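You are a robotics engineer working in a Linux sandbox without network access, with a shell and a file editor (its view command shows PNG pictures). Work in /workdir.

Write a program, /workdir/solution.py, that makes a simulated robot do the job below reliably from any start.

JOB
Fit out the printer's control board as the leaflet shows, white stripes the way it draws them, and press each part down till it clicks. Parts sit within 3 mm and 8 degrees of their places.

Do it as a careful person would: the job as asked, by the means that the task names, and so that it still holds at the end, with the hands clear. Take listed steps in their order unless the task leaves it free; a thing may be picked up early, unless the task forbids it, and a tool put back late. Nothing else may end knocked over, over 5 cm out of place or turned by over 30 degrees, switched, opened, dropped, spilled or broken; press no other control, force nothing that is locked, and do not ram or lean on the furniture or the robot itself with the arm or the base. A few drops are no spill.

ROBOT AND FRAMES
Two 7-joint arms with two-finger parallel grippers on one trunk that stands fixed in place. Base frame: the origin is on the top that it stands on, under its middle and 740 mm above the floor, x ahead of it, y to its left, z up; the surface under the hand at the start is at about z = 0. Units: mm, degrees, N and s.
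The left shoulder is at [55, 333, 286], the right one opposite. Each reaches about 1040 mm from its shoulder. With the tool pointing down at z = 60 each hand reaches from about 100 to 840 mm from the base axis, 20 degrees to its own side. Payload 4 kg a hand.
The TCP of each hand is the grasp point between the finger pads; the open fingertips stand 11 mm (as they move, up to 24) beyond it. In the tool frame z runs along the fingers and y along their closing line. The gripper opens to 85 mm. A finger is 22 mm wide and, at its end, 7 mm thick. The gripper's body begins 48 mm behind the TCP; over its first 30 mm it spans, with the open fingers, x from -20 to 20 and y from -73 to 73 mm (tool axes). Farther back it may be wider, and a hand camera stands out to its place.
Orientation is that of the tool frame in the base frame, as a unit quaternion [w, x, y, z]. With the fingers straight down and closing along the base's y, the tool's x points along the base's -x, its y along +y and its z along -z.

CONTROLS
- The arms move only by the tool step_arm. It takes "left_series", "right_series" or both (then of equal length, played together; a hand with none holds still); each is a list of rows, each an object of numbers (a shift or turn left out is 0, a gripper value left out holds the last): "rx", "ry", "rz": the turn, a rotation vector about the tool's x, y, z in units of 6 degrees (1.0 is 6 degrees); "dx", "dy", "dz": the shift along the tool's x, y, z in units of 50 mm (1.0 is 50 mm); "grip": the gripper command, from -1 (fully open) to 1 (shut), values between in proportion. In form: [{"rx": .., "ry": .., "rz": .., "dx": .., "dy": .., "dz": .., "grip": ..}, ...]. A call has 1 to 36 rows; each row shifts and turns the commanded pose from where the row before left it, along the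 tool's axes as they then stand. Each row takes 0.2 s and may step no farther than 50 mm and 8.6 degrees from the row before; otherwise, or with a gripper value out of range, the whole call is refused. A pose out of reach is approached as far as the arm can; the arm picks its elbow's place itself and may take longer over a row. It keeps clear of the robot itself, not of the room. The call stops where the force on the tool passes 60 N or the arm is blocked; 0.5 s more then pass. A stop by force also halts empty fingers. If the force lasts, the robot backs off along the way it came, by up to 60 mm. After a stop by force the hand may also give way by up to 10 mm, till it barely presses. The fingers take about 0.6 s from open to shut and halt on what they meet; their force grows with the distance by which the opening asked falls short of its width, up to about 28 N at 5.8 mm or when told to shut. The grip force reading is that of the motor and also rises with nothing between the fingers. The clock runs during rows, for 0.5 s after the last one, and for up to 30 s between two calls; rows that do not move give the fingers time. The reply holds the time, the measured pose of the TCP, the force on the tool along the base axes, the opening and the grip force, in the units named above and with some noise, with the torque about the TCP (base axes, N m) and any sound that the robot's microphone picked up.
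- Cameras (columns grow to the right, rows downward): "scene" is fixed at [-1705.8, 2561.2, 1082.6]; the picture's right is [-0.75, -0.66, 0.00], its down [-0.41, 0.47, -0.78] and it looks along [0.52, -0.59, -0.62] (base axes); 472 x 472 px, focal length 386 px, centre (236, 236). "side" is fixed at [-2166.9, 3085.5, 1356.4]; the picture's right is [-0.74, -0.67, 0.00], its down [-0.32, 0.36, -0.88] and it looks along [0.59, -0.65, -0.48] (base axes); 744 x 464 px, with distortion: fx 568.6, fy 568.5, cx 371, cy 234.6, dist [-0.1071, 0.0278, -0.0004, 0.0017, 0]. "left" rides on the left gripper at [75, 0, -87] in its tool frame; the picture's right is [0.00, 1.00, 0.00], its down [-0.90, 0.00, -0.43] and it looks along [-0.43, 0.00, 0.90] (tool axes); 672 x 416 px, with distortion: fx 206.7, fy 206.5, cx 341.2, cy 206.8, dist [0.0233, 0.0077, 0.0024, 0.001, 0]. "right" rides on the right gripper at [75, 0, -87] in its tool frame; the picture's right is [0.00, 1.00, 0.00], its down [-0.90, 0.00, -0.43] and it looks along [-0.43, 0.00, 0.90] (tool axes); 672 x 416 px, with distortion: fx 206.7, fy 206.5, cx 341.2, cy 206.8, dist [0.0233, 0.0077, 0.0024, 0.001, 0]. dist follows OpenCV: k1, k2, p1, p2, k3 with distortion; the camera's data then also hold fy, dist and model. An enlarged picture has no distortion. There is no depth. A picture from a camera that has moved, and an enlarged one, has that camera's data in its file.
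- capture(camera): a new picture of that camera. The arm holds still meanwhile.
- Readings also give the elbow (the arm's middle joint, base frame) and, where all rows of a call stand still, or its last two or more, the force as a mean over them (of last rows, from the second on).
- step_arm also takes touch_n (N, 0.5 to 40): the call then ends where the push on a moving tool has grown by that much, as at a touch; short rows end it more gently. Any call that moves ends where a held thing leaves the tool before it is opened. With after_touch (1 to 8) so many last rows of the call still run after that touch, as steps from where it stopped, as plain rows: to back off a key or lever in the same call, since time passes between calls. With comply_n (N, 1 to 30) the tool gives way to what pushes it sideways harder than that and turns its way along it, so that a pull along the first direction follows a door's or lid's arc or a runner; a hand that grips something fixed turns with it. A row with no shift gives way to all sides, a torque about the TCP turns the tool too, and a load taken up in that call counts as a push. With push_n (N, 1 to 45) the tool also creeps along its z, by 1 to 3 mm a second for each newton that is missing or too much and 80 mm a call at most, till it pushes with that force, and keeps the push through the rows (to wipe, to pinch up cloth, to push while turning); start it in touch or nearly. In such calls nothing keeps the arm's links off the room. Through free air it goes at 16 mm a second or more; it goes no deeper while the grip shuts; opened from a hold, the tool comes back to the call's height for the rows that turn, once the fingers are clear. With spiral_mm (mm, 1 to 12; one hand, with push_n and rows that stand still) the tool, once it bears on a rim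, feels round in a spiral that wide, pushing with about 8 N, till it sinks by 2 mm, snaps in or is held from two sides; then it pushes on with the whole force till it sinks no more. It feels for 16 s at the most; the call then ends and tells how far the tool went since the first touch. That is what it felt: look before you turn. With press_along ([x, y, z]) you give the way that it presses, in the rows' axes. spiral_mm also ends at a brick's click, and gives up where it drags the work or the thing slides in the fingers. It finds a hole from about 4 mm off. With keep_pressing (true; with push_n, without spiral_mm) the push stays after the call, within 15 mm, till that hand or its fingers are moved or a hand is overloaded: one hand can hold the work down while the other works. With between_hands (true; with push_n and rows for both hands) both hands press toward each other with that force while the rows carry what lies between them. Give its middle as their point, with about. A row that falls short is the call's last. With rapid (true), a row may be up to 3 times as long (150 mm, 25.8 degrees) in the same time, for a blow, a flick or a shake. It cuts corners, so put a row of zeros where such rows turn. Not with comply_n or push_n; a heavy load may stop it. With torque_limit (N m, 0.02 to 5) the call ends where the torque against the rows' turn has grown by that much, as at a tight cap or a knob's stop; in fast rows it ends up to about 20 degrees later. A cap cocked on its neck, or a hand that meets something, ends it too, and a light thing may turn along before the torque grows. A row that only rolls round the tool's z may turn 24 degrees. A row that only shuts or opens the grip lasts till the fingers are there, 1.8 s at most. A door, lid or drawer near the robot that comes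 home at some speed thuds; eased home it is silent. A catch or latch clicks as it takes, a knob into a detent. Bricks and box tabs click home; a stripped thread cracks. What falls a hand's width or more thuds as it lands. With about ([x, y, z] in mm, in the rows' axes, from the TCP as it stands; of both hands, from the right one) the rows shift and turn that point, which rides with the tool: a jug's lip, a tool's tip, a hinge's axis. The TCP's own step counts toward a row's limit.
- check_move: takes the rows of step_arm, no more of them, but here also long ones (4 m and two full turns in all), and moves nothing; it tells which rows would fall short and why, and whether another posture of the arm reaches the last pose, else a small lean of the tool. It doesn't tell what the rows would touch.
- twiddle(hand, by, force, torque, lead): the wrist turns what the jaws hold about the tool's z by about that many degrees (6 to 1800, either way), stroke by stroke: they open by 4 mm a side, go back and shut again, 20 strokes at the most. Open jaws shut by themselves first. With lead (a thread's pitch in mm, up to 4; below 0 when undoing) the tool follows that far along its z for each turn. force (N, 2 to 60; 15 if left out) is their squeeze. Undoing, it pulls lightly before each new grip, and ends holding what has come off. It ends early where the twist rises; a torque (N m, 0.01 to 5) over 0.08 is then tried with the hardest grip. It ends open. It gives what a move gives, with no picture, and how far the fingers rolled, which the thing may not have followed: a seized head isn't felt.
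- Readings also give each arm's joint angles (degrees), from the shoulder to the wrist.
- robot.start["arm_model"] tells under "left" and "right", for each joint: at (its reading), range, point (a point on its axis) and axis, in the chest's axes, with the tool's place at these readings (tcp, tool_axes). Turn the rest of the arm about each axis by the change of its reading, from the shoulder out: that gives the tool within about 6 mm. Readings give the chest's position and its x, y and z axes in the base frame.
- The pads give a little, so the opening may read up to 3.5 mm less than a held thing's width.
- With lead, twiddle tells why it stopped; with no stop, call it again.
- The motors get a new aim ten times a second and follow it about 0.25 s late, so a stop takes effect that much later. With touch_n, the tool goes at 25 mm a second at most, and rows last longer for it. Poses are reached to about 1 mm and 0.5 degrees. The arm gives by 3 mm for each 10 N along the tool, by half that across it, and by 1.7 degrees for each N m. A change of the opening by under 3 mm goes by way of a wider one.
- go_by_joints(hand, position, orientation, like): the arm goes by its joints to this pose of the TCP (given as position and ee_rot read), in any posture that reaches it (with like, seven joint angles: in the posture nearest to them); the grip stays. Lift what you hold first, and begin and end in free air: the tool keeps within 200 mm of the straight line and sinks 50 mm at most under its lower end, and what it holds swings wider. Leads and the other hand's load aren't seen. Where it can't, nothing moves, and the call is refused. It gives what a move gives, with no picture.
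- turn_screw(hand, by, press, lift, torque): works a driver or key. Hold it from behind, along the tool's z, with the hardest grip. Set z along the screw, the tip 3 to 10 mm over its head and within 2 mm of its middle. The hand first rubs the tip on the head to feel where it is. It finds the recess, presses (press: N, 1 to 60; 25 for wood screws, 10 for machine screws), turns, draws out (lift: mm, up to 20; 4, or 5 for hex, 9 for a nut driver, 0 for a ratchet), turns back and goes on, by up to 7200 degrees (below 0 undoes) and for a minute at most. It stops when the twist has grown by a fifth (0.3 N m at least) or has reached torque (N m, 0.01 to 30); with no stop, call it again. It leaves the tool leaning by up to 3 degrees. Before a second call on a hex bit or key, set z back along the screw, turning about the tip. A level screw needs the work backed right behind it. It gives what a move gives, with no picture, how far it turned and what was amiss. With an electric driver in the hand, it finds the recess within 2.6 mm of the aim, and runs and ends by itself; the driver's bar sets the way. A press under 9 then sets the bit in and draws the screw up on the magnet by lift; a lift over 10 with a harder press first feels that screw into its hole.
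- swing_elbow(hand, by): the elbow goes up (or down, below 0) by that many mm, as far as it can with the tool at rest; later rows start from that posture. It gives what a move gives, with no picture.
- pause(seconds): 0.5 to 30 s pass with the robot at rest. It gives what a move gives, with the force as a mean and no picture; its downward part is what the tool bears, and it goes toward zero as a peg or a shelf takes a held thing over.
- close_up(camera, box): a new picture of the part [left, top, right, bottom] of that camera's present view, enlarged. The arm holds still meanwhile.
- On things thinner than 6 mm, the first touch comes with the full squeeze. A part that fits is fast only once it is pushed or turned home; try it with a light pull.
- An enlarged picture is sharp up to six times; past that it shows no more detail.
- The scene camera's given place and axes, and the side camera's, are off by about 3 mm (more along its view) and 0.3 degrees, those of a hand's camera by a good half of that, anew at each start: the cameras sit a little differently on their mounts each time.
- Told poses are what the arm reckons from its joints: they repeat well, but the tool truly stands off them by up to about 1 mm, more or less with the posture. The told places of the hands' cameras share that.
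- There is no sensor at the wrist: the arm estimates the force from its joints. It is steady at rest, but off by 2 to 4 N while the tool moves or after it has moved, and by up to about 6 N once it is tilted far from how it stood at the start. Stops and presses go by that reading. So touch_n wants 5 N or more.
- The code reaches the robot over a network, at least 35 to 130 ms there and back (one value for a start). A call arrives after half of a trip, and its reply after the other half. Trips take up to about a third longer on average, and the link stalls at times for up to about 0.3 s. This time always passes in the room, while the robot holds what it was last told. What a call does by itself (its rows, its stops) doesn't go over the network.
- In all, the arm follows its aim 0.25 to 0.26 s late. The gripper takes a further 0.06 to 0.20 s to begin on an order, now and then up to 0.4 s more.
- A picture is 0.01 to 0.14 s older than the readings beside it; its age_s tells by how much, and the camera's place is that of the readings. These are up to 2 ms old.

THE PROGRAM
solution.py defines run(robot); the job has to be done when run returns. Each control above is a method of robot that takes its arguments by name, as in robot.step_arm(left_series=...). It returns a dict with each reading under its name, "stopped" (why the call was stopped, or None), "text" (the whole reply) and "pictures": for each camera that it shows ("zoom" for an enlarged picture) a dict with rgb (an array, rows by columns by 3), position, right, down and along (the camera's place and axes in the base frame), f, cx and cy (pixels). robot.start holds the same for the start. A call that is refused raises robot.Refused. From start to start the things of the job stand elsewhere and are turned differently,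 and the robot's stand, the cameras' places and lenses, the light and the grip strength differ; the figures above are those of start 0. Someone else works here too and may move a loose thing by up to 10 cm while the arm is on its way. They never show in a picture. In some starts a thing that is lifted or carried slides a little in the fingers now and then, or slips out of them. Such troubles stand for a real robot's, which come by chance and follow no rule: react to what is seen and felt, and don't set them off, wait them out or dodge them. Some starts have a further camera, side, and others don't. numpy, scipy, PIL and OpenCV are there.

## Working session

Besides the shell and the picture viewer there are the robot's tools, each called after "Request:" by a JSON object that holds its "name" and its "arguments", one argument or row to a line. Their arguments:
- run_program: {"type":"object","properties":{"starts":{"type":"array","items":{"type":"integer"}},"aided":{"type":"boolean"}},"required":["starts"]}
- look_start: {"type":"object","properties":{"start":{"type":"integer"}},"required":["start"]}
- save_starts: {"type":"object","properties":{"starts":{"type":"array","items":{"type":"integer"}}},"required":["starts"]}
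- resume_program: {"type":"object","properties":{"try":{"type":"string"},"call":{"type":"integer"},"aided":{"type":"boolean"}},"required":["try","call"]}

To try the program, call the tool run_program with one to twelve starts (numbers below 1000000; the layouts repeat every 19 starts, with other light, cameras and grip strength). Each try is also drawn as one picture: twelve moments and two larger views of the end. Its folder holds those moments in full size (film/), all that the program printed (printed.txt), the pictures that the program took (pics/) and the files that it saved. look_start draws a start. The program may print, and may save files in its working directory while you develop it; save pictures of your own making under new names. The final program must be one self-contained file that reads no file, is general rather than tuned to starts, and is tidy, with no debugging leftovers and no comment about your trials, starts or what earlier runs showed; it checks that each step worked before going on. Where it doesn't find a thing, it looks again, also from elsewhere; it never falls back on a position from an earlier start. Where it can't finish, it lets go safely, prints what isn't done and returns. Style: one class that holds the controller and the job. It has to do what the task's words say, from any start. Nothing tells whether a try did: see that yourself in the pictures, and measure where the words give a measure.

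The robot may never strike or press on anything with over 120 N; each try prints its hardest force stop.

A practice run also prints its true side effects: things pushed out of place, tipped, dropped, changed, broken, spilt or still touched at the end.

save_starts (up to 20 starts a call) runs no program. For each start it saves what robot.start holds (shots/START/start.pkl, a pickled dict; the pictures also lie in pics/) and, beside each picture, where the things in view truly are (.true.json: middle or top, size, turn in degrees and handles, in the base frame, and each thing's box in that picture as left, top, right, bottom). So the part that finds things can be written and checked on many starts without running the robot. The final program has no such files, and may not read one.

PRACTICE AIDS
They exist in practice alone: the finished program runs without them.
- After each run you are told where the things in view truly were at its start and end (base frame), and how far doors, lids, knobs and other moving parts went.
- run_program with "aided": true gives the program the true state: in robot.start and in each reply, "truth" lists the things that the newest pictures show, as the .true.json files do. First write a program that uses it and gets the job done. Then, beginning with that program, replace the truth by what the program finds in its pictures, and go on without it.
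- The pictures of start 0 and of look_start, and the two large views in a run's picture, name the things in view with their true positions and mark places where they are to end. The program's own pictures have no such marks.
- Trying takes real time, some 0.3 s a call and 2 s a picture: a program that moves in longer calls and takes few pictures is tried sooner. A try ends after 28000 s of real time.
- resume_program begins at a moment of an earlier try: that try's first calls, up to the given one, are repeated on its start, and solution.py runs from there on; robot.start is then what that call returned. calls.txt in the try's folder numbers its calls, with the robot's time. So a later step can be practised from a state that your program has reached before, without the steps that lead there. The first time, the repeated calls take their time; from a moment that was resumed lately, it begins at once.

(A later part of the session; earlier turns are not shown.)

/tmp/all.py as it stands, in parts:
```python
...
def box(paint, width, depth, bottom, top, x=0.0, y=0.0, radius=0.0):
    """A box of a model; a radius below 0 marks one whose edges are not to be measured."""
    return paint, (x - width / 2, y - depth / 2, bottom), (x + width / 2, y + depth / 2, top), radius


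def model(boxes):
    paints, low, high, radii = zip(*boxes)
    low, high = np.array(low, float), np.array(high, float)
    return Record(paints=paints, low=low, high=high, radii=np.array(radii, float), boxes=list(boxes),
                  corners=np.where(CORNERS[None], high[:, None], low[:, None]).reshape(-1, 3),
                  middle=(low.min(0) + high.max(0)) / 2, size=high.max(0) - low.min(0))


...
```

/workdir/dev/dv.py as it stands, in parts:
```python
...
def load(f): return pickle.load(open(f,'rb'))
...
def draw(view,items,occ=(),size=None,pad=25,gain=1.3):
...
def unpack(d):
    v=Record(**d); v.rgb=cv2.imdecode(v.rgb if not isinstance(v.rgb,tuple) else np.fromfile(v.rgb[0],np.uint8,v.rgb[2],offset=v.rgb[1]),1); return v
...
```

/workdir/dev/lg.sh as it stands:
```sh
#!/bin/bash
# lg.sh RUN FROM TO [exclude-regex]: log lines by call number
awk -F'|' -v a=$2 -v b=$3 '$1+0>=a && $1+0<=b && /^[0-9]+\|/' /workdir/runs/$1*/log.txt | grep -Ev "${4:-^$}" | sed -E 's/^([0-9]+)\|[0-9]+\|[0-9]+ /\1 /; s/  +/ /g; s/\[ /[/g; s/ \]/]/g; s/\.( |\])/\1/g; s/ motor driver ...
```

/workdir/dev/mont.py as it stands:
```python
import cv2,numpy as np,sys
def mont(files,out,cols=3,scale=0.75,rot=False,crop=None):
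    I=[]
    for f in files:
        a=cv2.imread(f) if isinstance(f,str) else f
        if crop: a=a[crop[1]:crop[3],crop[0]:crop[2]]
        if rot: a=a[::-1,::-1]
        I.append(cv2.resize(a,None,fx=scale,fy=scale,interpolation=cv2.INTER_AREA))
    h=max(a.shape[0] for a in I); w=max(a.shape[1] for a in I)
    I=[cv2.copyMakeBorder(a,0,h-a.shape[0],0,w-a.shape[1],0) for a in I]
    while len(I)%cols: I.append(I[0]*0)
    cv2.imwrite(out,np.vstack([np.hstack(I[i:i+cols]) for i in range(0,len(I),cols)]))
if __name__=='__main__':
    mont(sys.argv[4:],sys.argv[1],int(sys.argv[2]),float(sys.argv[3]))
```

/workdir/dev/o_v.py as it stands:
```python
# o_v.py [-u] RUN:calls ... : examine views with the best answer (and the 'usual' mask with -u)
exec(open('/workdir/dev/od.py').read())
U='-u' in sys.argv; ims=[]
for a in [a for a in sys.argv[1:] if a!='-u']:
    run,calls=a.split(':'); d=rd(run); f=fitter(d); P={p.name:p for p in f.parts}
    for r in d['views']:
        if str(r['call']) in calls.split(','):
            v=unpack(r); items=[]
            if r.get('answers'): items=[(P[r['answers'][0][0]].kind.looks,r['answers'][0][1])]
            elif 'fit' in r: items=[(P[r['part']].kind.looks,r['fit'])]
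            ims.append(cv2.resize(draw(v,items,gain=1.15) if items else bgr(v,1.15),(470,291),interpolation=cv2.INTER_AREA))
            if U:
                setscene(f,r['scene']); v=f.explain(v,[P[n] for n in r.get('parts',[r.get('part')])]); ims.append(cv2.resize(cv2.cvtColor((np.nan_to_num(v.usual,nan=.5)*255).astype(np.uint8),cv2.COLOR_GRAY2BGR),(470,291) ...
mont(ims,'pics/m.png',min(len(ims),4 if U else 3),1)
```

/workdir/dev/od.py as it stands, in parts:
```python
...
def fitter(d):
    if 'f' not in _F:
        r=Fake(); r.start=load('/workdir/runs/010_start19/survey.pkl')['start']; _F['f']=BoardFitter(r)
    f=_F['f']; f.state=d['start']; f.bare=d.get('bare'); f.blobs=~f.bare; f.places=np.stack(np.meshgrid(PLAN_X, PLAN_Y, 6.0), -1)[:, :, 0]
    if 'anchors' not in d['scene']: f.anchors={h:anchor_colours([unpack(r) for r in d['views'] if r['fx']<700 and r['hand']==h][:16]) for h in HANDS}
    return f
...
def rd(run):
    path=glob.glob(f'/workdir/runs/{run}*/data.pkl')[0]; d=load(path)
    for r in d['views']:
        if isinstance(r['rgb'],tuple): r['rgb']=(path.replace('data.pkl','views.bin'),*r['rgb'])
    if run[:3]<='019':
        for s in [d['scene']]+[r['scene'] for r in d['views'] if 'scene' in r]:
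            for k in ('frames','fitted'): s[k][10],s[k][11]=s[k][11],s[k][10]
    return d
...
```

Request:
{"name": "run_program", "arguments": {
  "starts": [136,144,147,139,141,149,143,133]
}}

```text
start 136: the program ran to its end; ended at 1197 s after 668 calls; force stops 0; side effects: none; picture: runs/027_start136/film.png
truly, at the start (base frame, mm): control board middle [189.0, -31.0, 21.0], turned 93.0 degrees; purple motor driver middle [327.0, 59.0, 7.0], turned -173.0 degrees; green motor driver middle [388.0, 205.0, 11.0], turned 123.0 degrees; red motor driver middle [253.0, 302.0, 11.0], turned -143.0 degrees; orange motor driver middle [429.0, -52.0, 7.0], turned -151.0 degrees; processor module middle [359.0, -178.0, 15.0], turned 175.0 degrees; bed relay middle [306.0, -372.0, 12.0], turned -15.0 degrees; blue fuse middle [160.0, -200.0, 3.0], turned 45.0 degrees; red fuse middle [211.0, -181.0, 9.0], turned 177.0 degrees; green terminal plug middle [393.0, -305.0, 16.0], turned -41.0 degrees; grey terminal plug middle [211.0, -290.0, 12.0], turned 131.0 degrees; purple heat sink middle [331.0, 361.0, 7.0], turned 121.0 degrees; green heat sink middle [418.0, 66.0, 7.0], turned -71.0 degrees; red heat sink middle [399.0, 297.0, 11.0], turned -174.0 degrees; orange heat sink middle [268.0, 430.0, 7.0], turned -151.0 degrees; fan bridge middle [314.0, 118.0, 24.0], turned -4.0 degrees
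truly, at the end (base frame, mm): control board middle [189.0, -31.0, 21.0], turned 93.0 degrees; purple motor driver middle [161.0, -80.0, 32.0], turned 93.0 degrees; green motor driver middle [160.0, -48.0, 32.0], turned 93.0 degrees; red motor driver middle [158.0, -16.0, 32.0], turned 93.0 degrees; orange motor driver middle [156.0, 16.0, 32.0], turned 93.0 degrees; processor module middle [216.0, -29.0, 32.0], turned 93.0 degrees; bed relay middle [214.0, 7.0, 37.0], turned -87.0 degrees; blue fuse middle [217.0, -63.0, 34.0], turned -87.0 degrees; red fuse middle [219.0, -91.0, 34.0], turned -87.0 degrees; green terminal plug middle [227.0, 42.0, 36.0], turned 93.0 degrees; grey terminal plug middle [194.0, 40.0, 37.0], turned 92.0 degrees; purple heat sink middle [163.0, -80.0, 44.0], turned 3.0 degrees; green heat sink middle [162.0, -48.0, 44.0], turned 3.0 degrees; red heat sink middle [160.0, -16.0, 44.0], turned 93.0 degrees; orange heat sink middle [158.0, 16.0, 44.0], turned 93.0 degrees; fan bridge middle [159.0, -32.0, 46.0], turned 93.0 degrees
not fitted []

start 144: the program ran to its end; ended at 1190 s after 625 calls; force stops 0; side effects: none; picture: runs/027_start144/film.png
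truly, at the start (base frame, mm): control board middle [458.0, 150.0, 21.0], turned -90.0 degrees; purple motor driver middle [238.0, 76.0, 7.0], turned 112.0 degrees; red motor driver middle [205.0, 187.0, 7.0], turned 27.0 degrees; orange motor driver middle [305.0, 284.0, 7.0], turned 31.0 degrees; processor module middle [327.0, -229.0, 7.0], turned -59.0 degrees; bed relay middle [307.0, 156.0, 12.0], turned 43.0 degrees; blue fuse middle [268.0, -22.0, 13.0], turned -111.0 degrees; red fuse middle [351.0, 190.0, 3.0], turned 49.0 degrees; grey terminal plug middle [352.0, 17.0, 12.0], turned -135.0 degrees; purple heat sink middle [688.0, 467.0, 7.0], turned -111.0 degrees; green heat sink middle [448.0, 351.0, 11.0], turned -167.0 degrees; red heat sink middle [340.0, 57.0, 7.0], turned 114.0 degrees; orange heat sink middle [349.0, 239.0, 7.0], turned 149.0 degrees; fan bridge middle [602.0, 413.0, 24.0], turned 3.0 degrees; right module tray middle [368.0, -100.0, 7.0], turned -90.0 degrees; left module tray middle [360.0, 418.0, 7.0], turned -91.0 degrees
truly, at the end (base frame, mm): control board middle [458.0, 150.0, 21.0], turned -90.0 degrees; purple motor driver middle [488.0, 198.0, 32.0], turned -90.0 degrees; green motor driver middle [488.0, 166.0, 32.0], turned -90.0 degrees; red motor driver middle [488.0, 134.0, 32.0], turned -90.0 degrees; orange motor driver middle [488.0, 102.0, 32.0], turned -90.0 degrees; processor module middle [432.0, 150.0, 32.0], turned -90.0 degrees; bed relay middle [431.0, 114.0, 37.0], turned 90.0 degrees; blue fuse middle [262.0, -30.0, 10.0], turned 91.0 degrees; red fuse middle [431.0, 212.0, 34.0], turned 90.0 degrees; green terminal plug middle [416.0, 80.0, 36.0], turned -90.0 degrees; grey terminal plug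 middle [450.0, 80.0, 37.0], turned -90.0 degrees; purple heat sink middle [486.0, 198.0, 44.0], turned 0.0 degrees; green heat sink middle [486.0, 166.0, 44.0], turned 180.0 degrees; red heat sink middle [486.0, 134.0, 44.0], turned 180.0 degrees; orange heat sink middle [486.0, 102.0, 44.0], turned 180.0 degrees; fan bridge middle [488.0, 150.0, 46.0], turned -90.0 degrees
not fitted ['blue fuse']

start 147: the program ran to its end; ended at 1114 s after 615 calls; force stops 0; side effects: none; picture: runs/027_start147/film.png
truly, at the start (base frame, mm): control board middle [458.0, 50.0, 21.0], turned -90.0 degrees; green motor driver middle [432.0, 502.0, 7.0], turned -1.0 degrees; orange motor driver middle [333.0, 25.0, 7.0], turned 142.0 degrees; blue fuse middle [392.0, -87.0, 3.0], turned 28.0 degrees; red fuse middle [314.0, -282.0, 12.0], turned 90.0 degrees; green terminal plug middle [416.0, -317.0, 12.0], turned 18.0 degrees; grey terminal plug middle [344.0, -208.0, 16.0], turned 148.0 degrees; purple heat sink middle [435.0, 209.0, 7.0], turned 72.0 degrees; green heat sink middle [239.0, -19.0, 7.0], turned 180.0 degrees; red heat sink middle [442.0, 280.0, 11.0], turned -66.0 degrees; orange heat sink middle [371.0, 380.0, 11.0], turned -153.0 degrees; fan bridge middle [532.0, 401.0, 24.0], turned -115.0 degrees; left module tray middle [339.0, 316.0, 7.0], turned -90.0 degrees; right module tray middle [368.0, -200.0, 7.0], turned -90.0 degrees; board leaflet middle [626.0, 50.0, 133.0], turned -90.0 degrees; black plug middle [435.0, -380.0, 8.0], turned 0.0 degrees
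truly, at the end (base frame, mm): control board middle [458.0, 50.0, 21.0], turned -90.0 degrees; green motor driver middle [488.0, 66.0, 32.0], turned -90.0 degrees; red motor driver middle [488.0, 34.0, 32.0], turned -90.0 degrees; orange motor driver middle [488.0, 2.0, 32.0], turned -90.0 degrees; processor module middle [432.0, 50.0, 32.0], turned -90.0 degrees; bed relay middle [432.0, 13.0, 37.0], turned -90.0 degrees; blue fuse middle [432.0, 84.0, 34.0], turned 91.0 degrees; red fuse middle [432.0, 112.0, 34.0], turned 90.0 degrees; green terminal plug middle [417.0, -20.0, 36.0], turned -90.0 degrees; grey terminal plug middle [450.0, -20.0, 36.0], turned -90.0 degrees; purple heat sink middle [486.0, 98.0, 44.0], turned 90.0 degrees; red heat sink middle [486.0, 34.0, 44.0], turned -90.0 degrees; orange heat sink middle [486.0, 2.0, 44.0], turned 0.0 degrees; fan bridge middle [488.0, 50.0, 46.0], turned -90.0 degrees
not fitted []

start 139: the program ran to its end; ended at 1153 s after 668 calls; force stops 0; side effects: none; picture: runs/027_start139/film.png
truly, at the start (base frame, mm): control board middle [339.0, 82.0, 21.0], turned -17.0 degrees; purple motor driver middle [294.0, 277.0, 11.0], turned -2.0 degrees; green motor driver middle [437.0, 354.0, 15.0], turned 103.0 degrees; red motor driver middle [563.0, 471.0, 7.0], turned 76.0 degrees; orange motor driver middle [359.0, 291.0, 11.0], turned 89.0 degrees; processor module middle [283.0, -291.0, 7.0], turned -119.0 degrees; bed relay middle [229.0, -170.0, 16.0], turned -157.0 degrees; blue fuse middle [439.0, -47.0, 3.0], turned 20.0 degrees; purple heat sink middle [183.0, 160.0, 7.0], turned 132.0 degrees; green heat sink middle [179.0, 208.0, 7.0], turned 164.0 degrees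; red heat sink middle [169.0, 10.0, 7.0], turned 18.0 degrees; orange heat sink middle [309.0, 207.0, 7.0], turned -45.0 degrees; fan bridge middle [576.0, 396.0, 24.0], turned 179.0 degrees; board leaflet middle [576.0, 100.0, 133.0], turned -90.0 degrees; right module tray middle [328.0, -143.0, 7.0], turned -89.0 degrees; left module tray middle [331.0, 337.0, 7.0], turned -92.0 degrees
truly, at the end (base frame, mm): control board middle [339.0, 82.0, 21.0], turned -17.0 degrees; purple motor driver middle [302.0, 125.0, 32.0], turned -17.0 degrees; green motor driver middle [332.0, 115.0, 32.0], turned -17.0 degrees; red motor driver middle [363.0, 106.0, 32.0], turned -18.0 degrees; orange motor driver middle [393.0, 96.0, 32.0], turned -17.0 degrees; processor module middle [330.0, 56.0, 32.0], turned -17.0 degrees; bed relay middle [365.0, 45.0, 37.0], turned 162.0 degrees; blue fuse middle [298.0, 66.0, 34.0], turned 163.0 degrees; green terminal plug middle [393.0, 21.0, 37.0], turned -17.0 degrees; grey terminal plug middle [403.0, 52.0, 37.0], turned -17.0 degrees; orange heat sink middle [393.0, 94.0, 44.0], turned -108.0 degrees; fan bridge middle [348.0, 111.0, 46.0], turned 163.0 degrees; blue lead middle [313.0, -640.0, 3.0]; yellow lead middle [337.0, -580.0, 3.0]; red lead middle [361.0, -640.0, 3.0]
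not fitted []

start 141: the program ran to its end; ended at 1018 s after 565 calls; force stops 0; side effects: none; picture: runs/027_start141/film.png
truly, at the start (base frame, mm): control board middle [254.0, 66.0, 21.0], turned -131.0 degrees; purple motor driver middle [466.0, 119.0, 7.0], turned -2.0 degrees; green motor driver middle [236.0, 423.0, 7.0], turned 160.0 degrees; red motor driver middle [430.0, 455.0, 7.0], turned -12.0 degrees; orange motor driver middle [290.0, 229.0, 15.0], turned 150.0 degrees; processor module middle [315.0, -377.0, 7.0], turned 16.0 degrees; bed relay middle [440.0, -219.0, 16.0], turned 162.0 degrees; blue fuse middle [418.0, -91.0, 3.0], turned -136.0 degrees; red fuse middle [279.0, -89.0, 3.0], turned 32.0 degrees; green terminal plug middle [435.0, -270.0, 16.0], turned 95.0 degrees; grey terminal plug middle [417.0, -50.0, 12.0], turned 31.0 degrees; purple heat sink middle [303.0, 454.0, 7.0], turned 32.0 degrees; green heat sink middle [466.0, 462.0, 7.0], turned -154.0 degrees; red heat sink middle [174.0, 229.0, 7.0], turned 136.0 degrees; orange heat sink middle [374.0, 413.0, 7.0], turned -142.0 degrees; fan bridge middle [600.0, 355.0, 24.0], turned -139.0 degrees
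truly, at the end (base frame, mm): control board middle [254.0, 66.0, 21.0], turned -131.0 degrees; purple motor driver middle [308.0, 82.0, 32.0], turned -131.0 degrees; green motor driver middle [287.0, 58.0, 32.0], turned -131.0 degrees; red motor driver middle [266.0, 34.0, 32.0], turned -131.0 degrees; orange motor driver middle [246.0, 10.0, 32.0], turned -132.0 degrees; processor module middle [234.0, 84.0, 32.0], turned -130.0 degrees; bed relay middle [210.0, 56.0, 37.0], turned 49.0 degrees; blue fuse middle [256.0, 109.0, 34.0], turned -131.0 degrees; red fuse middle [274.0, 130.0, 34.0], turned 49.0 degrees; green terminal plug middle [176.0, 40.0, 37.0], turned -131.0 degrees; grey terminal plug middle [202.0, 18.0, 37.0], turned -131.0 degrees; purple heat sink middle [307.0, 84.0, 44.0], turned -41.0 degrees; green heat sink middle [286.0, 59.0, 44.0], turned 49.0 degrees; red heat sink middle [265.0, 35.0, 44.0], turned 139.0 degrees; orange heat sink middle [244.0, 11.0, 44.0], turned 140.0 degrees; fan bridge middle [277.0, 46.0, 46.0], turned -131.0 degrees
not fitted []

start 149: the program ran to its end; ended at 1018 s after 563 calls; force stops 0; side effects: none; picture: runs/027_start149/film.png
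truly, at the start (base frame, mm): control board middle [271.0, 107.0, 21.0], turned -143.0 degrees; purple motor driver middle [330.0, 474.0, 7.0], turned 29.0 degrees; orange motor driver middle [274.0, 294.0, 11.0], turned 47.0 degrees; processor module middle [176.0, -41.0, 7.0], turned 97.0 degrees; bed relay middle [253.0, -133.0, 15.0], turned -168.0 degrees; blue fuse middle [338.0, -46.0, 3.0], turned -20.0 degrees; red fuse middle [354.0, -255.0, 9.0], turned -86.0 degrees; green terminal plug middle [441.0, -5.0, 12.0], turned -138.0 degrees; grey terminal plug middle [464.0, -111.0, 8.0], turned -88.0 degrees; purple heat sink middle [572.0, 447.0, 7.0], turned 39.0 degrees; green heat sink middle [289.0, 401.0, 11.0], turned -41.0 degrees; orange heat sink middle [217.0, 352.0, 11.0], turned 30.0 degrees; fan bridge middle [486.0, 418.0, 24.0], turned -79.0 degrees; board leaflet middle [581.0, 82.0, 133.0], turned -91.0 degrees; right module tray middle [333.0, -183.0, 7.0], turned -86.0 degrees; left module tray middle [318.0, 350.0, 7.0], turned -90.0 degrees
truly, at the end (base frame, mm): control board middle [271.0, 107.0, 21.0], turned -143.0 degrees; purple motor driver middle [328.0, 111.0, 32.0], turned -143.0 degrees; green motor driver middle [302.0, 92.0, 32.0], turned -143.0 degrees; red motor driver middle [276.0, 73.0, 32.0], turned -143.0 degrees; orange motor driver middle [251.0, 54.0, 32.0], turned -144.0 degrees; processor module middle [255.0, 129.0, 32.0], turned -143.0 degrees; bed relay middle [226.0, 107.0, 37.0], turned 37.0 degrees; blue fuse middle [282.0, 149.0, 34.0], turned -143.0 degrees; green terminal plug middle [190.0, 99.0, 36.0], turned -144.0 degrees; grey terminal plug middle [209.0, 72.0, 37.0], turned -143.0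 degrees; purple heat sink middle [326.0, 113.0, 44.0], turned -143.0 degrees; green heat sink middle [301.0, 94.0, 44.0], turned -143.0 degrees; orange heat sink middle [249.0, 56.0, 44.0], turned 127.0 degrees; fan bridge middle [289.0, 83.0, 46.0], turned -143.0 degrees; blue lead middle [313.0, -640.0, 3.0]; yellow lead middle [337.0, -580.0, 3.0]
not fitted []

start 143: the program ran to its end; ended at 1195 s after 663 calls; force stops 0; side effects: none; picture: runs/027_start143/film.png
truly, at the start (base frame, mm): control board middle [323.0, 188.0, 21.0], turned -176.0 degrees; green motor driver middle [306.0, 315.0, 7.0], turned -1.0 degrees; red motor driver middle [411.0, 553.0, 11.0], turned -95.0 degrees; orange motor driver middle [156.0, 418.0, 7.0], turned 79.0 degrees; processor module middle [471.0, 197.0, 7.0], turned 0.0 degrees; bed relay middle [421.0, 51.0, 16.0], turned 40.0 degrees; red fuse middle [182.0, 268.0, 3.0], turned 24.0 degrees; green terminal plug middle [212.0, 76.0, 12.0], turned 35.0 degrees; grey terminal plug middle [341.0, -163.0, 12.0], turned 36.0 degrees; purple heat sink middle [375.0, 641.0, 7.0], turned 112.0 degrees; green heat sink middle [441.0, 462.0, 11.0], turned 46.0 degrees; red heat sink middle [560.0, 519.0, 7.0], turned -4.0 degrees; orange heat sink middle [357.0, 358.0, 7.0], turned -31.0 degrees; fan bridge middle [616.0, 634.0, 24.0], turned 134.0 degrees; left module tray middle [368.0, 500.0, 7.0], turned -90.0 degrees; right module tray middle [386.0, -16.0, 7.0], turned -91.0 degrees
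truly, at the end (base frame, mm): control board middle [323.0, 188.0, 21.0], turned -176.0 degrees; green motor driver middle [341.0, 160.0, 32.0], turned -175.0 degrees; red motor driver middle [309.0, 157.0, 32.0], turned -176.0 degrees; processor module middle [320.0, 216.0, 32.0], turned -176.0 degrees; bed relay middle [285.0, 213.0, 37.0], turned -176.0 degrees; blue fuse middle [354.0, 218.0, 34.0], turned 4.0 degrees; green terminal plug middle [250.0, 225.0, 36.0], turned -176.0 degrees; grey terminal plug middle [252.0, 192.0, 37.0], turned -176.0 degrees; purple heat sink middle [372.0, 164.0, 44.0], turned 4.0 degrees; green heat sink middle [341.0, 162.0, 44.0], turned -86.0 degrees; red heat sink middle [309.0, 159.0, 44.0], turned -86.0 degrees; orange heat sink middle [277.0, 157.0, 44.0], turned -86.0 degrees; fan bridge middle [325.0, 158.0, 46.0], turned 4.0 degrees
not fitted []

start 133: the program ran to its end; ended at 996 s after 547 calls; force stops 0; side effects: none; picture: runs/027_start133/film.png
truly, at the start (base frame, mm): control board middle [348.0, 462.0, 21.0], turned 57.0 degrees; purple motor driver middle [490.0, 369.0, 7.0], turned 169.0 degrees; green motor driver middle [425.0, 868.0, 7.0], turned 173.0 degrees; red motor driver middle [401.0, 651.0, 11.0], turned 23.0 degrees; orange motor driver middle [213.0, 657.0, 7.0], turned -109.0 degrees; processor module middle [347.0, 301.0, 7.0], turned -136.0 degrees; bed relay middle [165.0, 103.0, 12.0], turned -19.0 degrees; blue fuse middle [468.0, 314.0, 3.0], turned 63.0 degrees; red fuse middle [296.0, 177.0, 7.0], turned -142.0 degrees; green terminal plug middle [426.0, 311.0, 12.0], turned 111.0 degrees; grey terminal plug middle [355.0, 168.0, 16.0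], turned -129.0 degrees; purple heat sink middle [507.0, 706.0, 7.0], turned -12.0 degrees; green heat sink middle [175.0, 595.0, 7.0], turned -137.0 degrees; red heat sink middle [245.0, 827.0, 7.0], turned 139.0 degrees; orange heat sink middle [337.0, 846.0, 7.0], turned -125.0 degrees; fan bridge middle [594.0, 814.0, 24.0], turned 103.0 degrees
truly, at the end (base frame, mm): control board middle [348.0, 462.0, 21.0], turned 57.0 degrees; purple motor driver middle [297.0, 438.0, 32.0], turned 57.0 degrees; green motor driver middle [314.0, 465.0, 32.0], turned 57.0 degrees; red motor driver middle [331.0, 492.0, 32.0], turned 57.0 degrees; orange motor driver middle [349.0, 519.0, 32.0], turned 57.0 degrees; processor module middle [371.0, 447.0, 32.0], turned 57.0 degrees; bed relay middle [390.0, 478.0, 37.0], turned 57.0 degrees; blue fuse middle [352.0, 419.0, 34.0], turned -123.0 degrees; red fuse middle [337.0, 395.0, 34.0], turned -123.0 degrees; green terminal plug middle [422.0, 498.0, 36.0], turned 57.0 degrees; grey terminal plug middle [394.0, 516.0, 37.0], turned 57.0 degrees; purple heat sink middle [298.0, 437.0, 44.0], turned -123.0 degrees; green heat sink middle [316.0, 464.0, 44.0], turned -123.0 degrees; red heat sink middle [333.0, 491.0, 44.0], turned 57.0 degrees; orange heat sink middle [351.0, 518.0, 44.0], turned 57.0 degrees; fan bridge middle [323.0, 479.0, 46.0], turned -123.0 degrees
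not fitted []
```

```bash
cd /workdir; grep -n "===== blue fuse\|NOT FITTED" runs/027_start144/log.txt | cut -c1-140; a=$(grep "===== blue fuse" runs/027_start144/log.txt | cut -d'|' -f1); W=170 dev/lg.sh 027_start144 $a 560 'slide True|hold True|press_in True|snap|board True|seat True True|! step_arm stopped|REFUSED|340 855|390 795|None n0' | head -90
```

```text
241:395|727|922 ===== blue fuse blue fuse c[269.1 -19.9  16.9] up[-1.   -0.03  0.02] yaw115
375:537|1048|1282 NOT FITTED blue fuse
395 FITTED red fuse
395 ===== blue fuse blue fuse c[269.1 -19.9 16.9] up[-1 -0.03 0.02] yaw115
395 plan blue fuse right w19 lean90 c3.1 cost 18.0 STAGE blue fuse c[192 148 2.7] up[-1 0 0] yaw0
402 sight d[-3 -2 -0.1] [-1.8 -0.8 0.1] f0.67 c0.90
404 sight d[1.5 -0.1 -3.3] [0.2 0.3 1.4] f0.99 c0.88
405 plan blue fuse None
407 identify right [268 -22 13] blue fuse c[267 -22.5 14.3] up[1 0 0] yaw-155 m 0.87 s 0.86 | other None | alt 0.59
407 look_again blue fuse True
407 plan blue fuse right w19 lean90 c3.2 cost 17.4 STAGE blue fuse c[192 148 2.7] up[1 0 0] yaw180
410 sight d[1.9 0.3 -2.9] [0 0.7 -0.3] f0.99 c0.94
412 sight d[0.7 -0.1 -1.2] [-0.1 -0.2 0] f0.99 c0.87
413 plan blue fuse None
413 pushers heading 120 length 30 best inf
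413 pushers heading 0 length 30 best inf
413 pushers heading 180 length 30 best 5.1
416 bring_tips right n4 at [282.9 4 34.2] z[-0.5 0 -0.87] y[0 1 0] gap 60 (9s)
422 nudge blue fuse (31s)
424 identify right [238 -22 13] blue fuse c[262.3 -27.2 9] up[0.9 0.43 0] yaw-89 m 0.92 s 0.99 | other None | alt 0.62
424 look_again blue fuse True
424 plan blue fuse right w18 lean180 c12.6 cost 28.6 STAGE blue fuse c[320 212 2.7] up[1 0 0] yaw60
427 sight d[0 0 0.2] [1.8 -0.4 0.4] f0.89 c0.96
429 sight d[0 0.1 0] [-1.3 -0.2 -0.2] f0.86 c0.92
431 set_gap gap 21.1 force 28 F[1.9 -1.8 1.1]
435 identify right [261 -27 11] blue fuse c[262.8 -28.6 9] up[0.91 0.41 0.01] yaw-88 m 0.85 s 0.87 | other None | alt 0.58
435 look_again blue fuse True
435 plan blue fuse None
435 pushers heading 300 length 30 best 4.0
438 set_gap gap 0.0 force 23 F[-0.5 0.1 -0.2]
441 bring_tips left n4 at [249.7 -16.2 40] z[0.22 0.62 -0.75] y[0.43 -0.75 -0.5] gap 0 (14s)
447 nudge blue fuse (23s)
449 identify left [277 -54 10] blue fuse c[263 -29.5 10.8] up[0.92 0.4 0] yaw-90 m 0.85 s 0.93 | other None | alt 0.48
449 look_again blue fuse True
449 plan blue fuse None
449 pushers heading 300 length 30 best inf
449 pushers heading 330 length 30 best 4.0
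450 set_gap gap 0.0 force 23 F[-0.4 -0.3 -0.9]
452 bring_tips left n8 at [249.8 -21 39.8] z[-0.63 -0.22 -0.75] y[0.75 -0.43 -0.5] gap 0
458 nudge blue fuse (17s)
460 identify left [289 -45 10] blue fuse c[262.9 -29.6 10.6] up[0.92 0.4 0] yaw-90 m 0.87 s 0.92 | other None | alt 0.56
460 look_again blue fuse True
460 plan blue fuse None
460 pushers heading 300 length 30 best inf
460 pushers heading 330 length 30 best 4.0
461 set_gap gap 0.0 force 23 F[-0.7 0.8 -0.4]
463 bring_tips left n8 at [249.7 -21.1 39.9] z[-0.63 -0.22 -0.75] y[0.75 -0.43 -0.5] gap 0
469 nudge blue fuse (17s)
471 identify left [289 -45 10] blue fuse c[262.6 -29.5 10.6] up[0.92 0.4 0.01] yaw-90 m 0.87 s 0.91 | other None | alt 0.56
471 look_again blue fuse True
471 plan blue fuse None (8s)
471 pushers heading 300 length 30 best inf
471 pushers heading 330 length 30 best 4.0
472 set_gap gap 0.0 force 23 F[-0.2 0.2 -0.4]
474 bring_tips left n8 at [249.5 -20.9 39.9] z[-0.63 -0.22 -0.75] y[0.75 -0.43 -0.5] gap 0
480 nudge blue fuse (18s)
482 identify left [289 -45 10] blue fuse c[263.1 -29.4 10.7] up[0.92 0.4 0] yaw-91 m 0.89 s 0.94 | other None | alt 0.52
482 look_again blue fuse True
482 plan blue fuse None
482 pushers heading 300 length 30 best inf
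482 pushers heading 330 length 30 best 4.0
483 set_gap gap 0.0 force 23 F[-0.8 -0.8 -0.1]
485 bring_tips left n8 at [249.8 -20.9 39.7] z[-0.63 -0.22 -0.75] y[0.75 -0.43 -0.5] gap 0
491 nudge blue fuse (18s)
493 identify left [289 -44 10] blue fuse c[263.1 -29.7 10.6] up[0.92 0.4 0] yaw-91 m 0.87 s 0.88 | other None | alt 0.53
493 look_again blue fuse True
493 plan blue fuse None
493 pushers heading 300 length 30 best inf
493 pushers heading 0 length 30 best 3.0
496 bring_tips left n48 at [249.8 3.7 35.2] z[-0.5 0 -0.87] y[0 -1 0] gap 60
502 nudge blue fuse (25s)
504 identify left [293 -30 10] blue fuse c[262.5 -29.5 10] up[-0.93 -0.38 -0.05] yaw83 m 0.84 s 0.97 | other None | alt 0.65
504 look_again blue fuse True
504 plan blue fuse None
504 pushers heading 300 length 30 best inf
504 pushers heading 0 length 30 best 3.0
507 bring_tips left n46 at [249.7 4 35.5] z[-0.5 0 -0.87] y[0 -1 0] gap 60
513 nudge blue fuse (14s)
515 identify left [293 -30 11] blue fuse c[262.8 -29.3 10] up[-0.93 -0.37 -0.05] yaw83 m 0.86 s 0.99 | other None | alt 0.55
515 look_again blue fuse True
515 plan blue fuse None
515 pushers heading 300 length 30 best inf
515 pushers heading 330 length 30 best 4.0
516 set_gap gap 0.0 force 23 F[0 0.6 0.3]
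518 bring_tips left n16 at [250.2 -20.7 39.9] z[-0.63 -0.22 -0.75] y[0.75 -0.43 -0.5] gap 0
524 nudge blue fuse (16s)
526 identify left [289 -44 10] blue fuse c[263.1 -29.5 10.7] up[0.92 0.4 0.01] yaw-89 m 0.88 s 0.93 | other None | alt 0.57
526 look_again blue fuse True
526 plan blue fuse None
526 pushers heading 300 length 30 best inf
526 pushers heading 330 length 30 best 4.0
527 set_gap gap 0.0 force 23 F[-1.2 0.2 -1.2]
```

```bash
cd /workdir && for s in 136 147 139 141 149 143 133; do echo "== $s"; dev/drops.sh 027_start$s 2>/dev/null | cut -c1-200; done; cat dev/drops.sh
```

```text
== 136
== 147
start147 purple motor 84-189 survey1 look1 notravel1
start147 red fuse 431-493 nudge1 look2
== 139
start139 green motor 126-160 miss1
start139 orange heat 283-365 survey1 look1 notravel1
== 141
start141 red fuse 328-435 survey1 look1 notravel1
== 149
== 143
start143 purple motor 85-170 survey1 look1 notravel1
start143 blue fuse 491-577 notravel4
== 133
start133 green heat 197-277 survey1 look1 notravel1
#!/bin/bash
# drops.sh RUN : per part, drops / surveys / nudges / look_agains / calls
for d in /workdir/runs/$1*; do awk -v d=$(basename $d | cut -d_ -f2) -F'|' '
/=====/{split($3,a," "); name=a[3]" "a[4]; c0=$1; td=rd=sv=nu=la=mi=rf=0}
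/TESTDROP/{td++} /left the tool/&&/!/{rd++} / survey missing/{sv++} / nudge /{nu++} / look_again /{la++} /press_in False/{mi++} /travel FAILED/{rf++}
/FITTED/{ if(td||rd||sv||nu||la>1||mi||rf>1||$0~/NOT/) printf "%s %s %d-%d%s%s%s%s%s%s%s%s\n",d,name,c0,$1,td?" TEST":"",rd?" slip"rd:"",sv?" survey"sv:"",nu?" nudge"nu:"",la?" look"la:"",mi?" miss"mi:"",rf?" notravel"rf:"",($0~/NOT/)?" FAIL":""}' $d/log.txt; done
```

```bash
cd /workdir && python3 dev/o_v.py 027_start144:402,407,412,424,429,435,449,504,526; W=170 dev/lg.sh 027_start144 413 470 'REFUSED|None n0|plan|identify|pushers|look_again' | head -50
```

```text
416 bring_tips right n4 at [282.9 4 34.2] z[-0.5 0 -0.87] y[0 1 0] gap 60 (9s)
417 slide True z34.2 err[-0.6 0.3 0.5] F[1 -2 0] 
418 slide True z34.2 err[0.4 -0.1 0.5] F[4 -1 1] 
419 slide True z34.2 err[-1.4 0 0.3] F[2 -1 2] 
422 nudge blue fuse (31s)
427 sight d[0 0 0.2] [1.8 -0.4 0.4] f0.89 c0.96
429 sight d[0 0.1 0] [-1.3 -0.2 -0.2] f0.86 c0.92
430 slide True z29.3 err[0 -0.2 0] F[0 0 4] 
431 set_gap gap 21.1 force 28 F[1.9 -1.8 1.1]
438 set_gap gap 0.0 force 23 F[-0.5 0.1 -0.2]
441 bring_tips left n4 at [249.7 -16.2 40] z[0.22 0.62 -0.75] y[0.43 -0.75 -0.5] gap 0 (14s)
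442 slide True z40.0 err[0.1 -0.4 -0.2] F[0 -2 1] 
443 slide True z40.0 err[-0.7 0.1 0.3] F[0 0 -1] 
444 slide True z40.0 err[0.1 -0.8 0.2] F[0 0 -1] 
447 nudge blue fuse (23s)
450 set_gap gap 0.0 force 23 F[-0.4 -0.3 -0.9]
452 bring_tips left n8 at [249.8 -21 39.8] z[-0.63 -0.22 -0.75] y[0.75 -0.43 -0.5] gap 0
453 slide True z39.8 err[0.1 0.3 0.3] F[0 1 1] 
454 slide True z39.8 err[0.8 0.2 0.5] F[-1 2 -1] 
455 slide True z39.8 err[0.1 -0.1 0.4] F[0 2 -1] 
458 nudge blue fuse (17s)
461 set_gap gap 0.0 force 23 F[-0.7 0.8 -0.4]
463 bring_tips left n8 at [249.7 -21.1 39.9] z[-0.63 -0.22 -0.75] y[0.75 -0.43 -0.5] gap 0
464 slide True z39.9 err[-0.4 0 0.4] F[0 0 1] 
465 slide True z39.9 err[0.3 0.6 0.7] F[-2 3 0] 
466 slide True z39.9 err[0.8 0.3 0.7] F[-1 1 0] 
469 nudge blue fuse (17s)
```

View /workdir/pics/m.png

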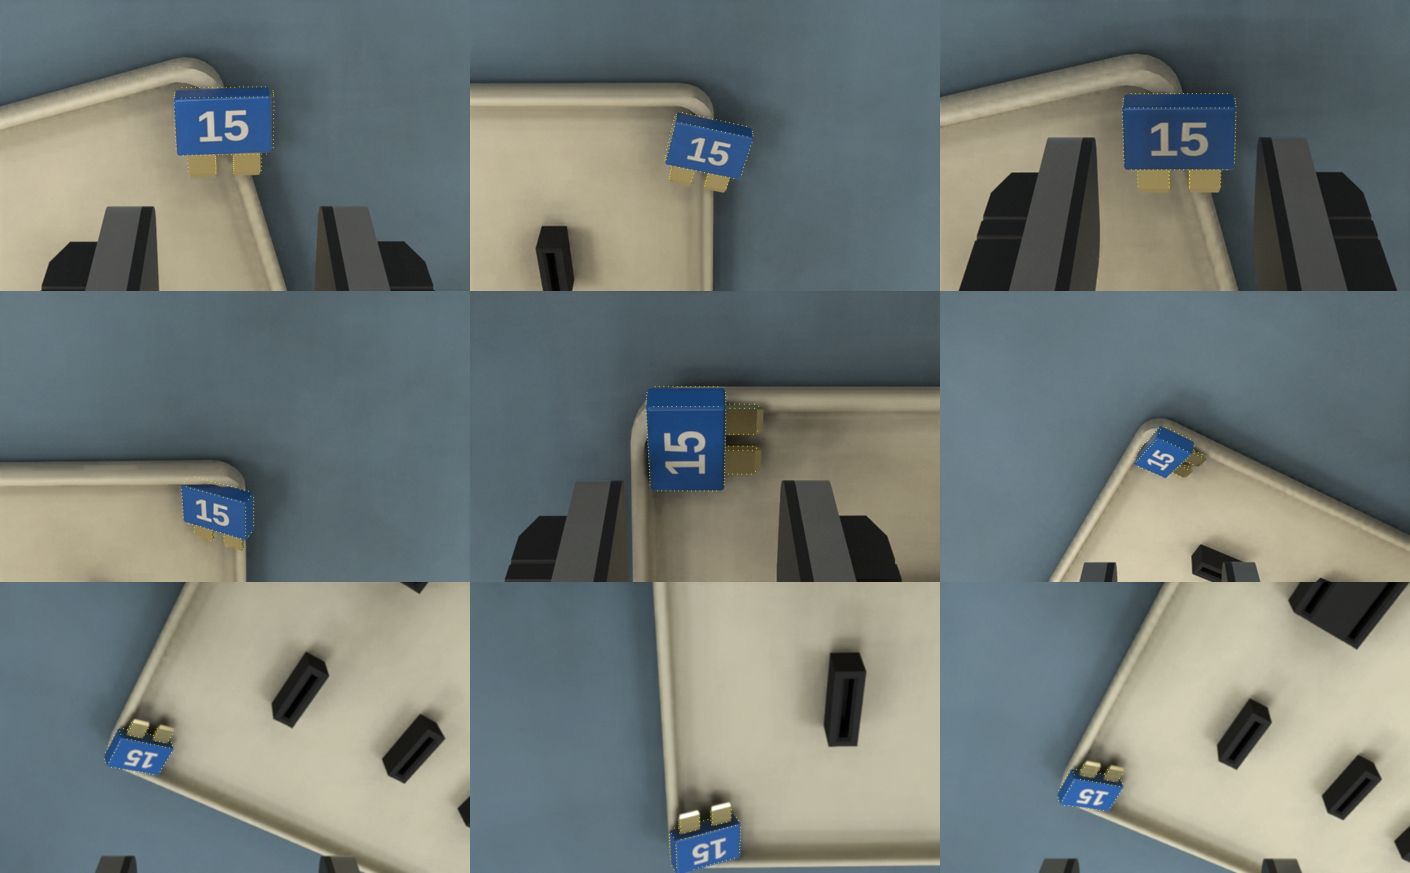

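```bash
cd /workdir && grep -n "tray" -A12 shots/11/pics/*scene*.true.json | head -5; python3 - <<'E'
import json,glob
f=glob.glob('/workdir/shots/11/**/*.true.json',recursive=True)
for g in f:
    d=json.load(open(g)); d=d if isinstance(d,list) else d.get('things',d)
    for t in d:
        if 'tray' in t['name'] or 'fuse' in t['name']: print(g[-22:],{k:v for k,v in t.items() if k!='box'})
E
sed -n 1,40p dev/dv.py
```

```text
ics/000_side.true.json {'name': 'blue fuse', 'centre': [268.0, -22.0, 13.0], 'size': [5.0, 19.0, 19.0], 'yaw': -111.0, 'tilt': 90, 'foot_top_z': [10.0, 15.0]}
ics/000_side.true.json {'name': 'red fuse', 'centre': [351.0, 190.0, 3.0], 'size': [5.0, 19.0, 19.0], 'yaw': 49.0, 'tilt': 90, 'foot_top_z': [0.0, 5.0]}
cs/000_scene.true.json {'name': 'blue fuse', 'centre': [268.0, -22.0, 13.0], 'size': [5.0, 19.0, 19.0], 'yaw': -111.0, 'tilt': 90, 'foot_top_z': [10.0, 15.0]}
cs/000_scene.true.json {'name': 'red fuse', 'centre': [351.0, 190.0, 3.0], 'size': [5.0, 19.0, 19.0], 'yaw': 49.0, 'tilt': 90, 'foot_top_z': [0.0, 5.0]}
cs/000_right.true.json {'name': 'blue fuse', 'centre': [268.0, -22.0, 13.0], 'size': [5.0, 19.0, 19.0], 'yaw': -111.0, 'tilt': 90, 'foot_top_z': [10.0, 15.0]}
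cs/000_right.true.json {'name': 'red fuse', 'centre': [351.0, 190.0, 3.0], 'size': [5.0, 19.0, 19.0], 'yaw': 49.0, 'tilt': 90, 'foot_top_z': [0.0, 5.0]}
ics/000_left.true.json {'name': 'blue fuse', 'centre': [268.0, -22.0, 13.0], 'size': [5.0, 19.0, 19.0], 'yaw': -111.0, 'tilt': 90, 'foot_top_z': [10.0, 15.0]}
ics/000_left.true.json {'name': 'red fuse', 'centre': [351.0, 190.0, 3.0], 'size': [5.0, 19.0, 19.0], 'yaw': 49.0, 'tilt': 90, 'foot_top_z': [0.0, 5.0]}
import sys,pickle,glob,time; sys.path.insert(0,'/workdir/dev')
from mont import mont
open('/tmp/all.py','w').write(''.join(open(_f).read() for _f in sorted(glob.glob('/workdir/src/[a-z]_*.py')))); exec(compile(open('/tmp/all.py').read(),'/tmp/all.py','exec'))
np.set_printoptions(precision=2,suppress=True,linewidth=170)
def load(f): return pickle.load(open(f,'rb'))
def mkview(p):
    R=Rotation.from_matrix(np.array([p['right'],p['down'],p['along']]).T).as_matrix()
    return Record(rgb=p['rgb'],pose=pose(p['position'],R),fx=p['f'],fy=p.get('fy',p['f']),cx=p['cx']-.5,cy=p['cy']-.5,dist=p.get('dist'))
def draw(view,items,occ=(),size=None,pad=25,gain=1.3):
    im=np.clip(view.rgb[:,:,::-1]*float(gain),0,255).astype(np.uint8); k=2
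    im=cv2.resize(im,None,fx=k,fy=k,interpolation=cv2.INTER_CUBIC); Q=[]
    for shape,frame in items:
        e=visible_edges(view,shape,frame,occ); q=(project(view,carry(frame,e.points))+.5)*k-.5
        Q.append((project(view,carry(frame,shape.corners))+.5)*k)
        for a in q: cv2.circle(im,(int(round(a[0])),int(round(a[1]))),1,(0,255,255),-1)
    if size:
        Q=np.vstack(Q); c=(Q.min(0)+Q.max(0))/2; h=(Q.max(0)-Q.min(0)).max()/2+pad; s=size/2/h
        im=cv2.warpAffine(cv2.GaussianBlur(im,(0,0),max(.3,.35/s)),np.array([[s,0,size/2-s*c[0]],[0,s,size/2-s*c[1]]]),(size,size),flags=cv2.INTER_LINEAR)
    return im
def unpack(d):
    v=Record(**d); v.rgb=cv2.imdecode(v.rgb if not isinstance(v.rgb,tuple) else np.fromfile(v.rgb[0],np.uint8,v.rgb[2],offset=v.rgb[1]),1); return v
def show(im,name='m',gain=1):
    cv2.imwrite(f'/workdir/pics/{name}.png',np.clip(im[...,::-1]*gain,0,255).astype(np.uint8))
```

```bash
cd /workdir && cat > /tmp/q.py <<'E'
exec(open('/workdir/dev/od.py').read())
d=rd('027_start144'); f=fitter(d)
R={r['call']:r for r in d['views']}
sc=R[449]['scene']; F=[fr for s,fr in sc['trays'] if len(s.boxes)==11][0]; print(F[:3])
hs=[(19, 22, 18, 22), (22, 42, -36, 2), (16, 16, 50, -20), (16, 16, 50, -66), (7, 20, -36, -61), (7, 20, 8, -61)]
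def tr(h,w=4,top=13,fl=4):
    return model([box('tray', 160, 230, 0, fl, radius=-1), *(box('tray', 160, w, fl, h, 0, y) for y in (-115+w/2, 115-w/2)),
                  *(box('tray', w, 230, fl, h, x) for x in (-80+w/2, 80-w/2)),
                  *(box('black', width, depth, fl, top, x, y) for width, depth, x, y in hs)])
ims=[]
for h in (14,10):
  for c in (407,429,449,504):
    v=unpack(R[c]); ims.append(cv2.resize(draw(v,[(tr(h),F)],gain=1.1),(470,291),interpolation=cv2.INTER_AREA))
mont(ims,'pics/m.png',4,1)
import json
for g in glob.glob('/workdir/shots/1[14]/**/*.true.json',recursive=True):
    dd=json.load(open(g)); dd=dd if isinstance(dd,list) else dd.get('things',dd)
    for t in dd:
        if 'tray' in t['name']: print({k:v for k,v in t.items() if k!='box'})
print([(k,v) for k,v in d['truth'].items() if 'tray' in k])
E
python3 /tmp/q.py
```

```text
[[  -0.      1.     -0.    368.24]
 [  -1.     -0.     -0.   -100.19]
 [  -0.      0.      1.     -0.02]]
[]
```

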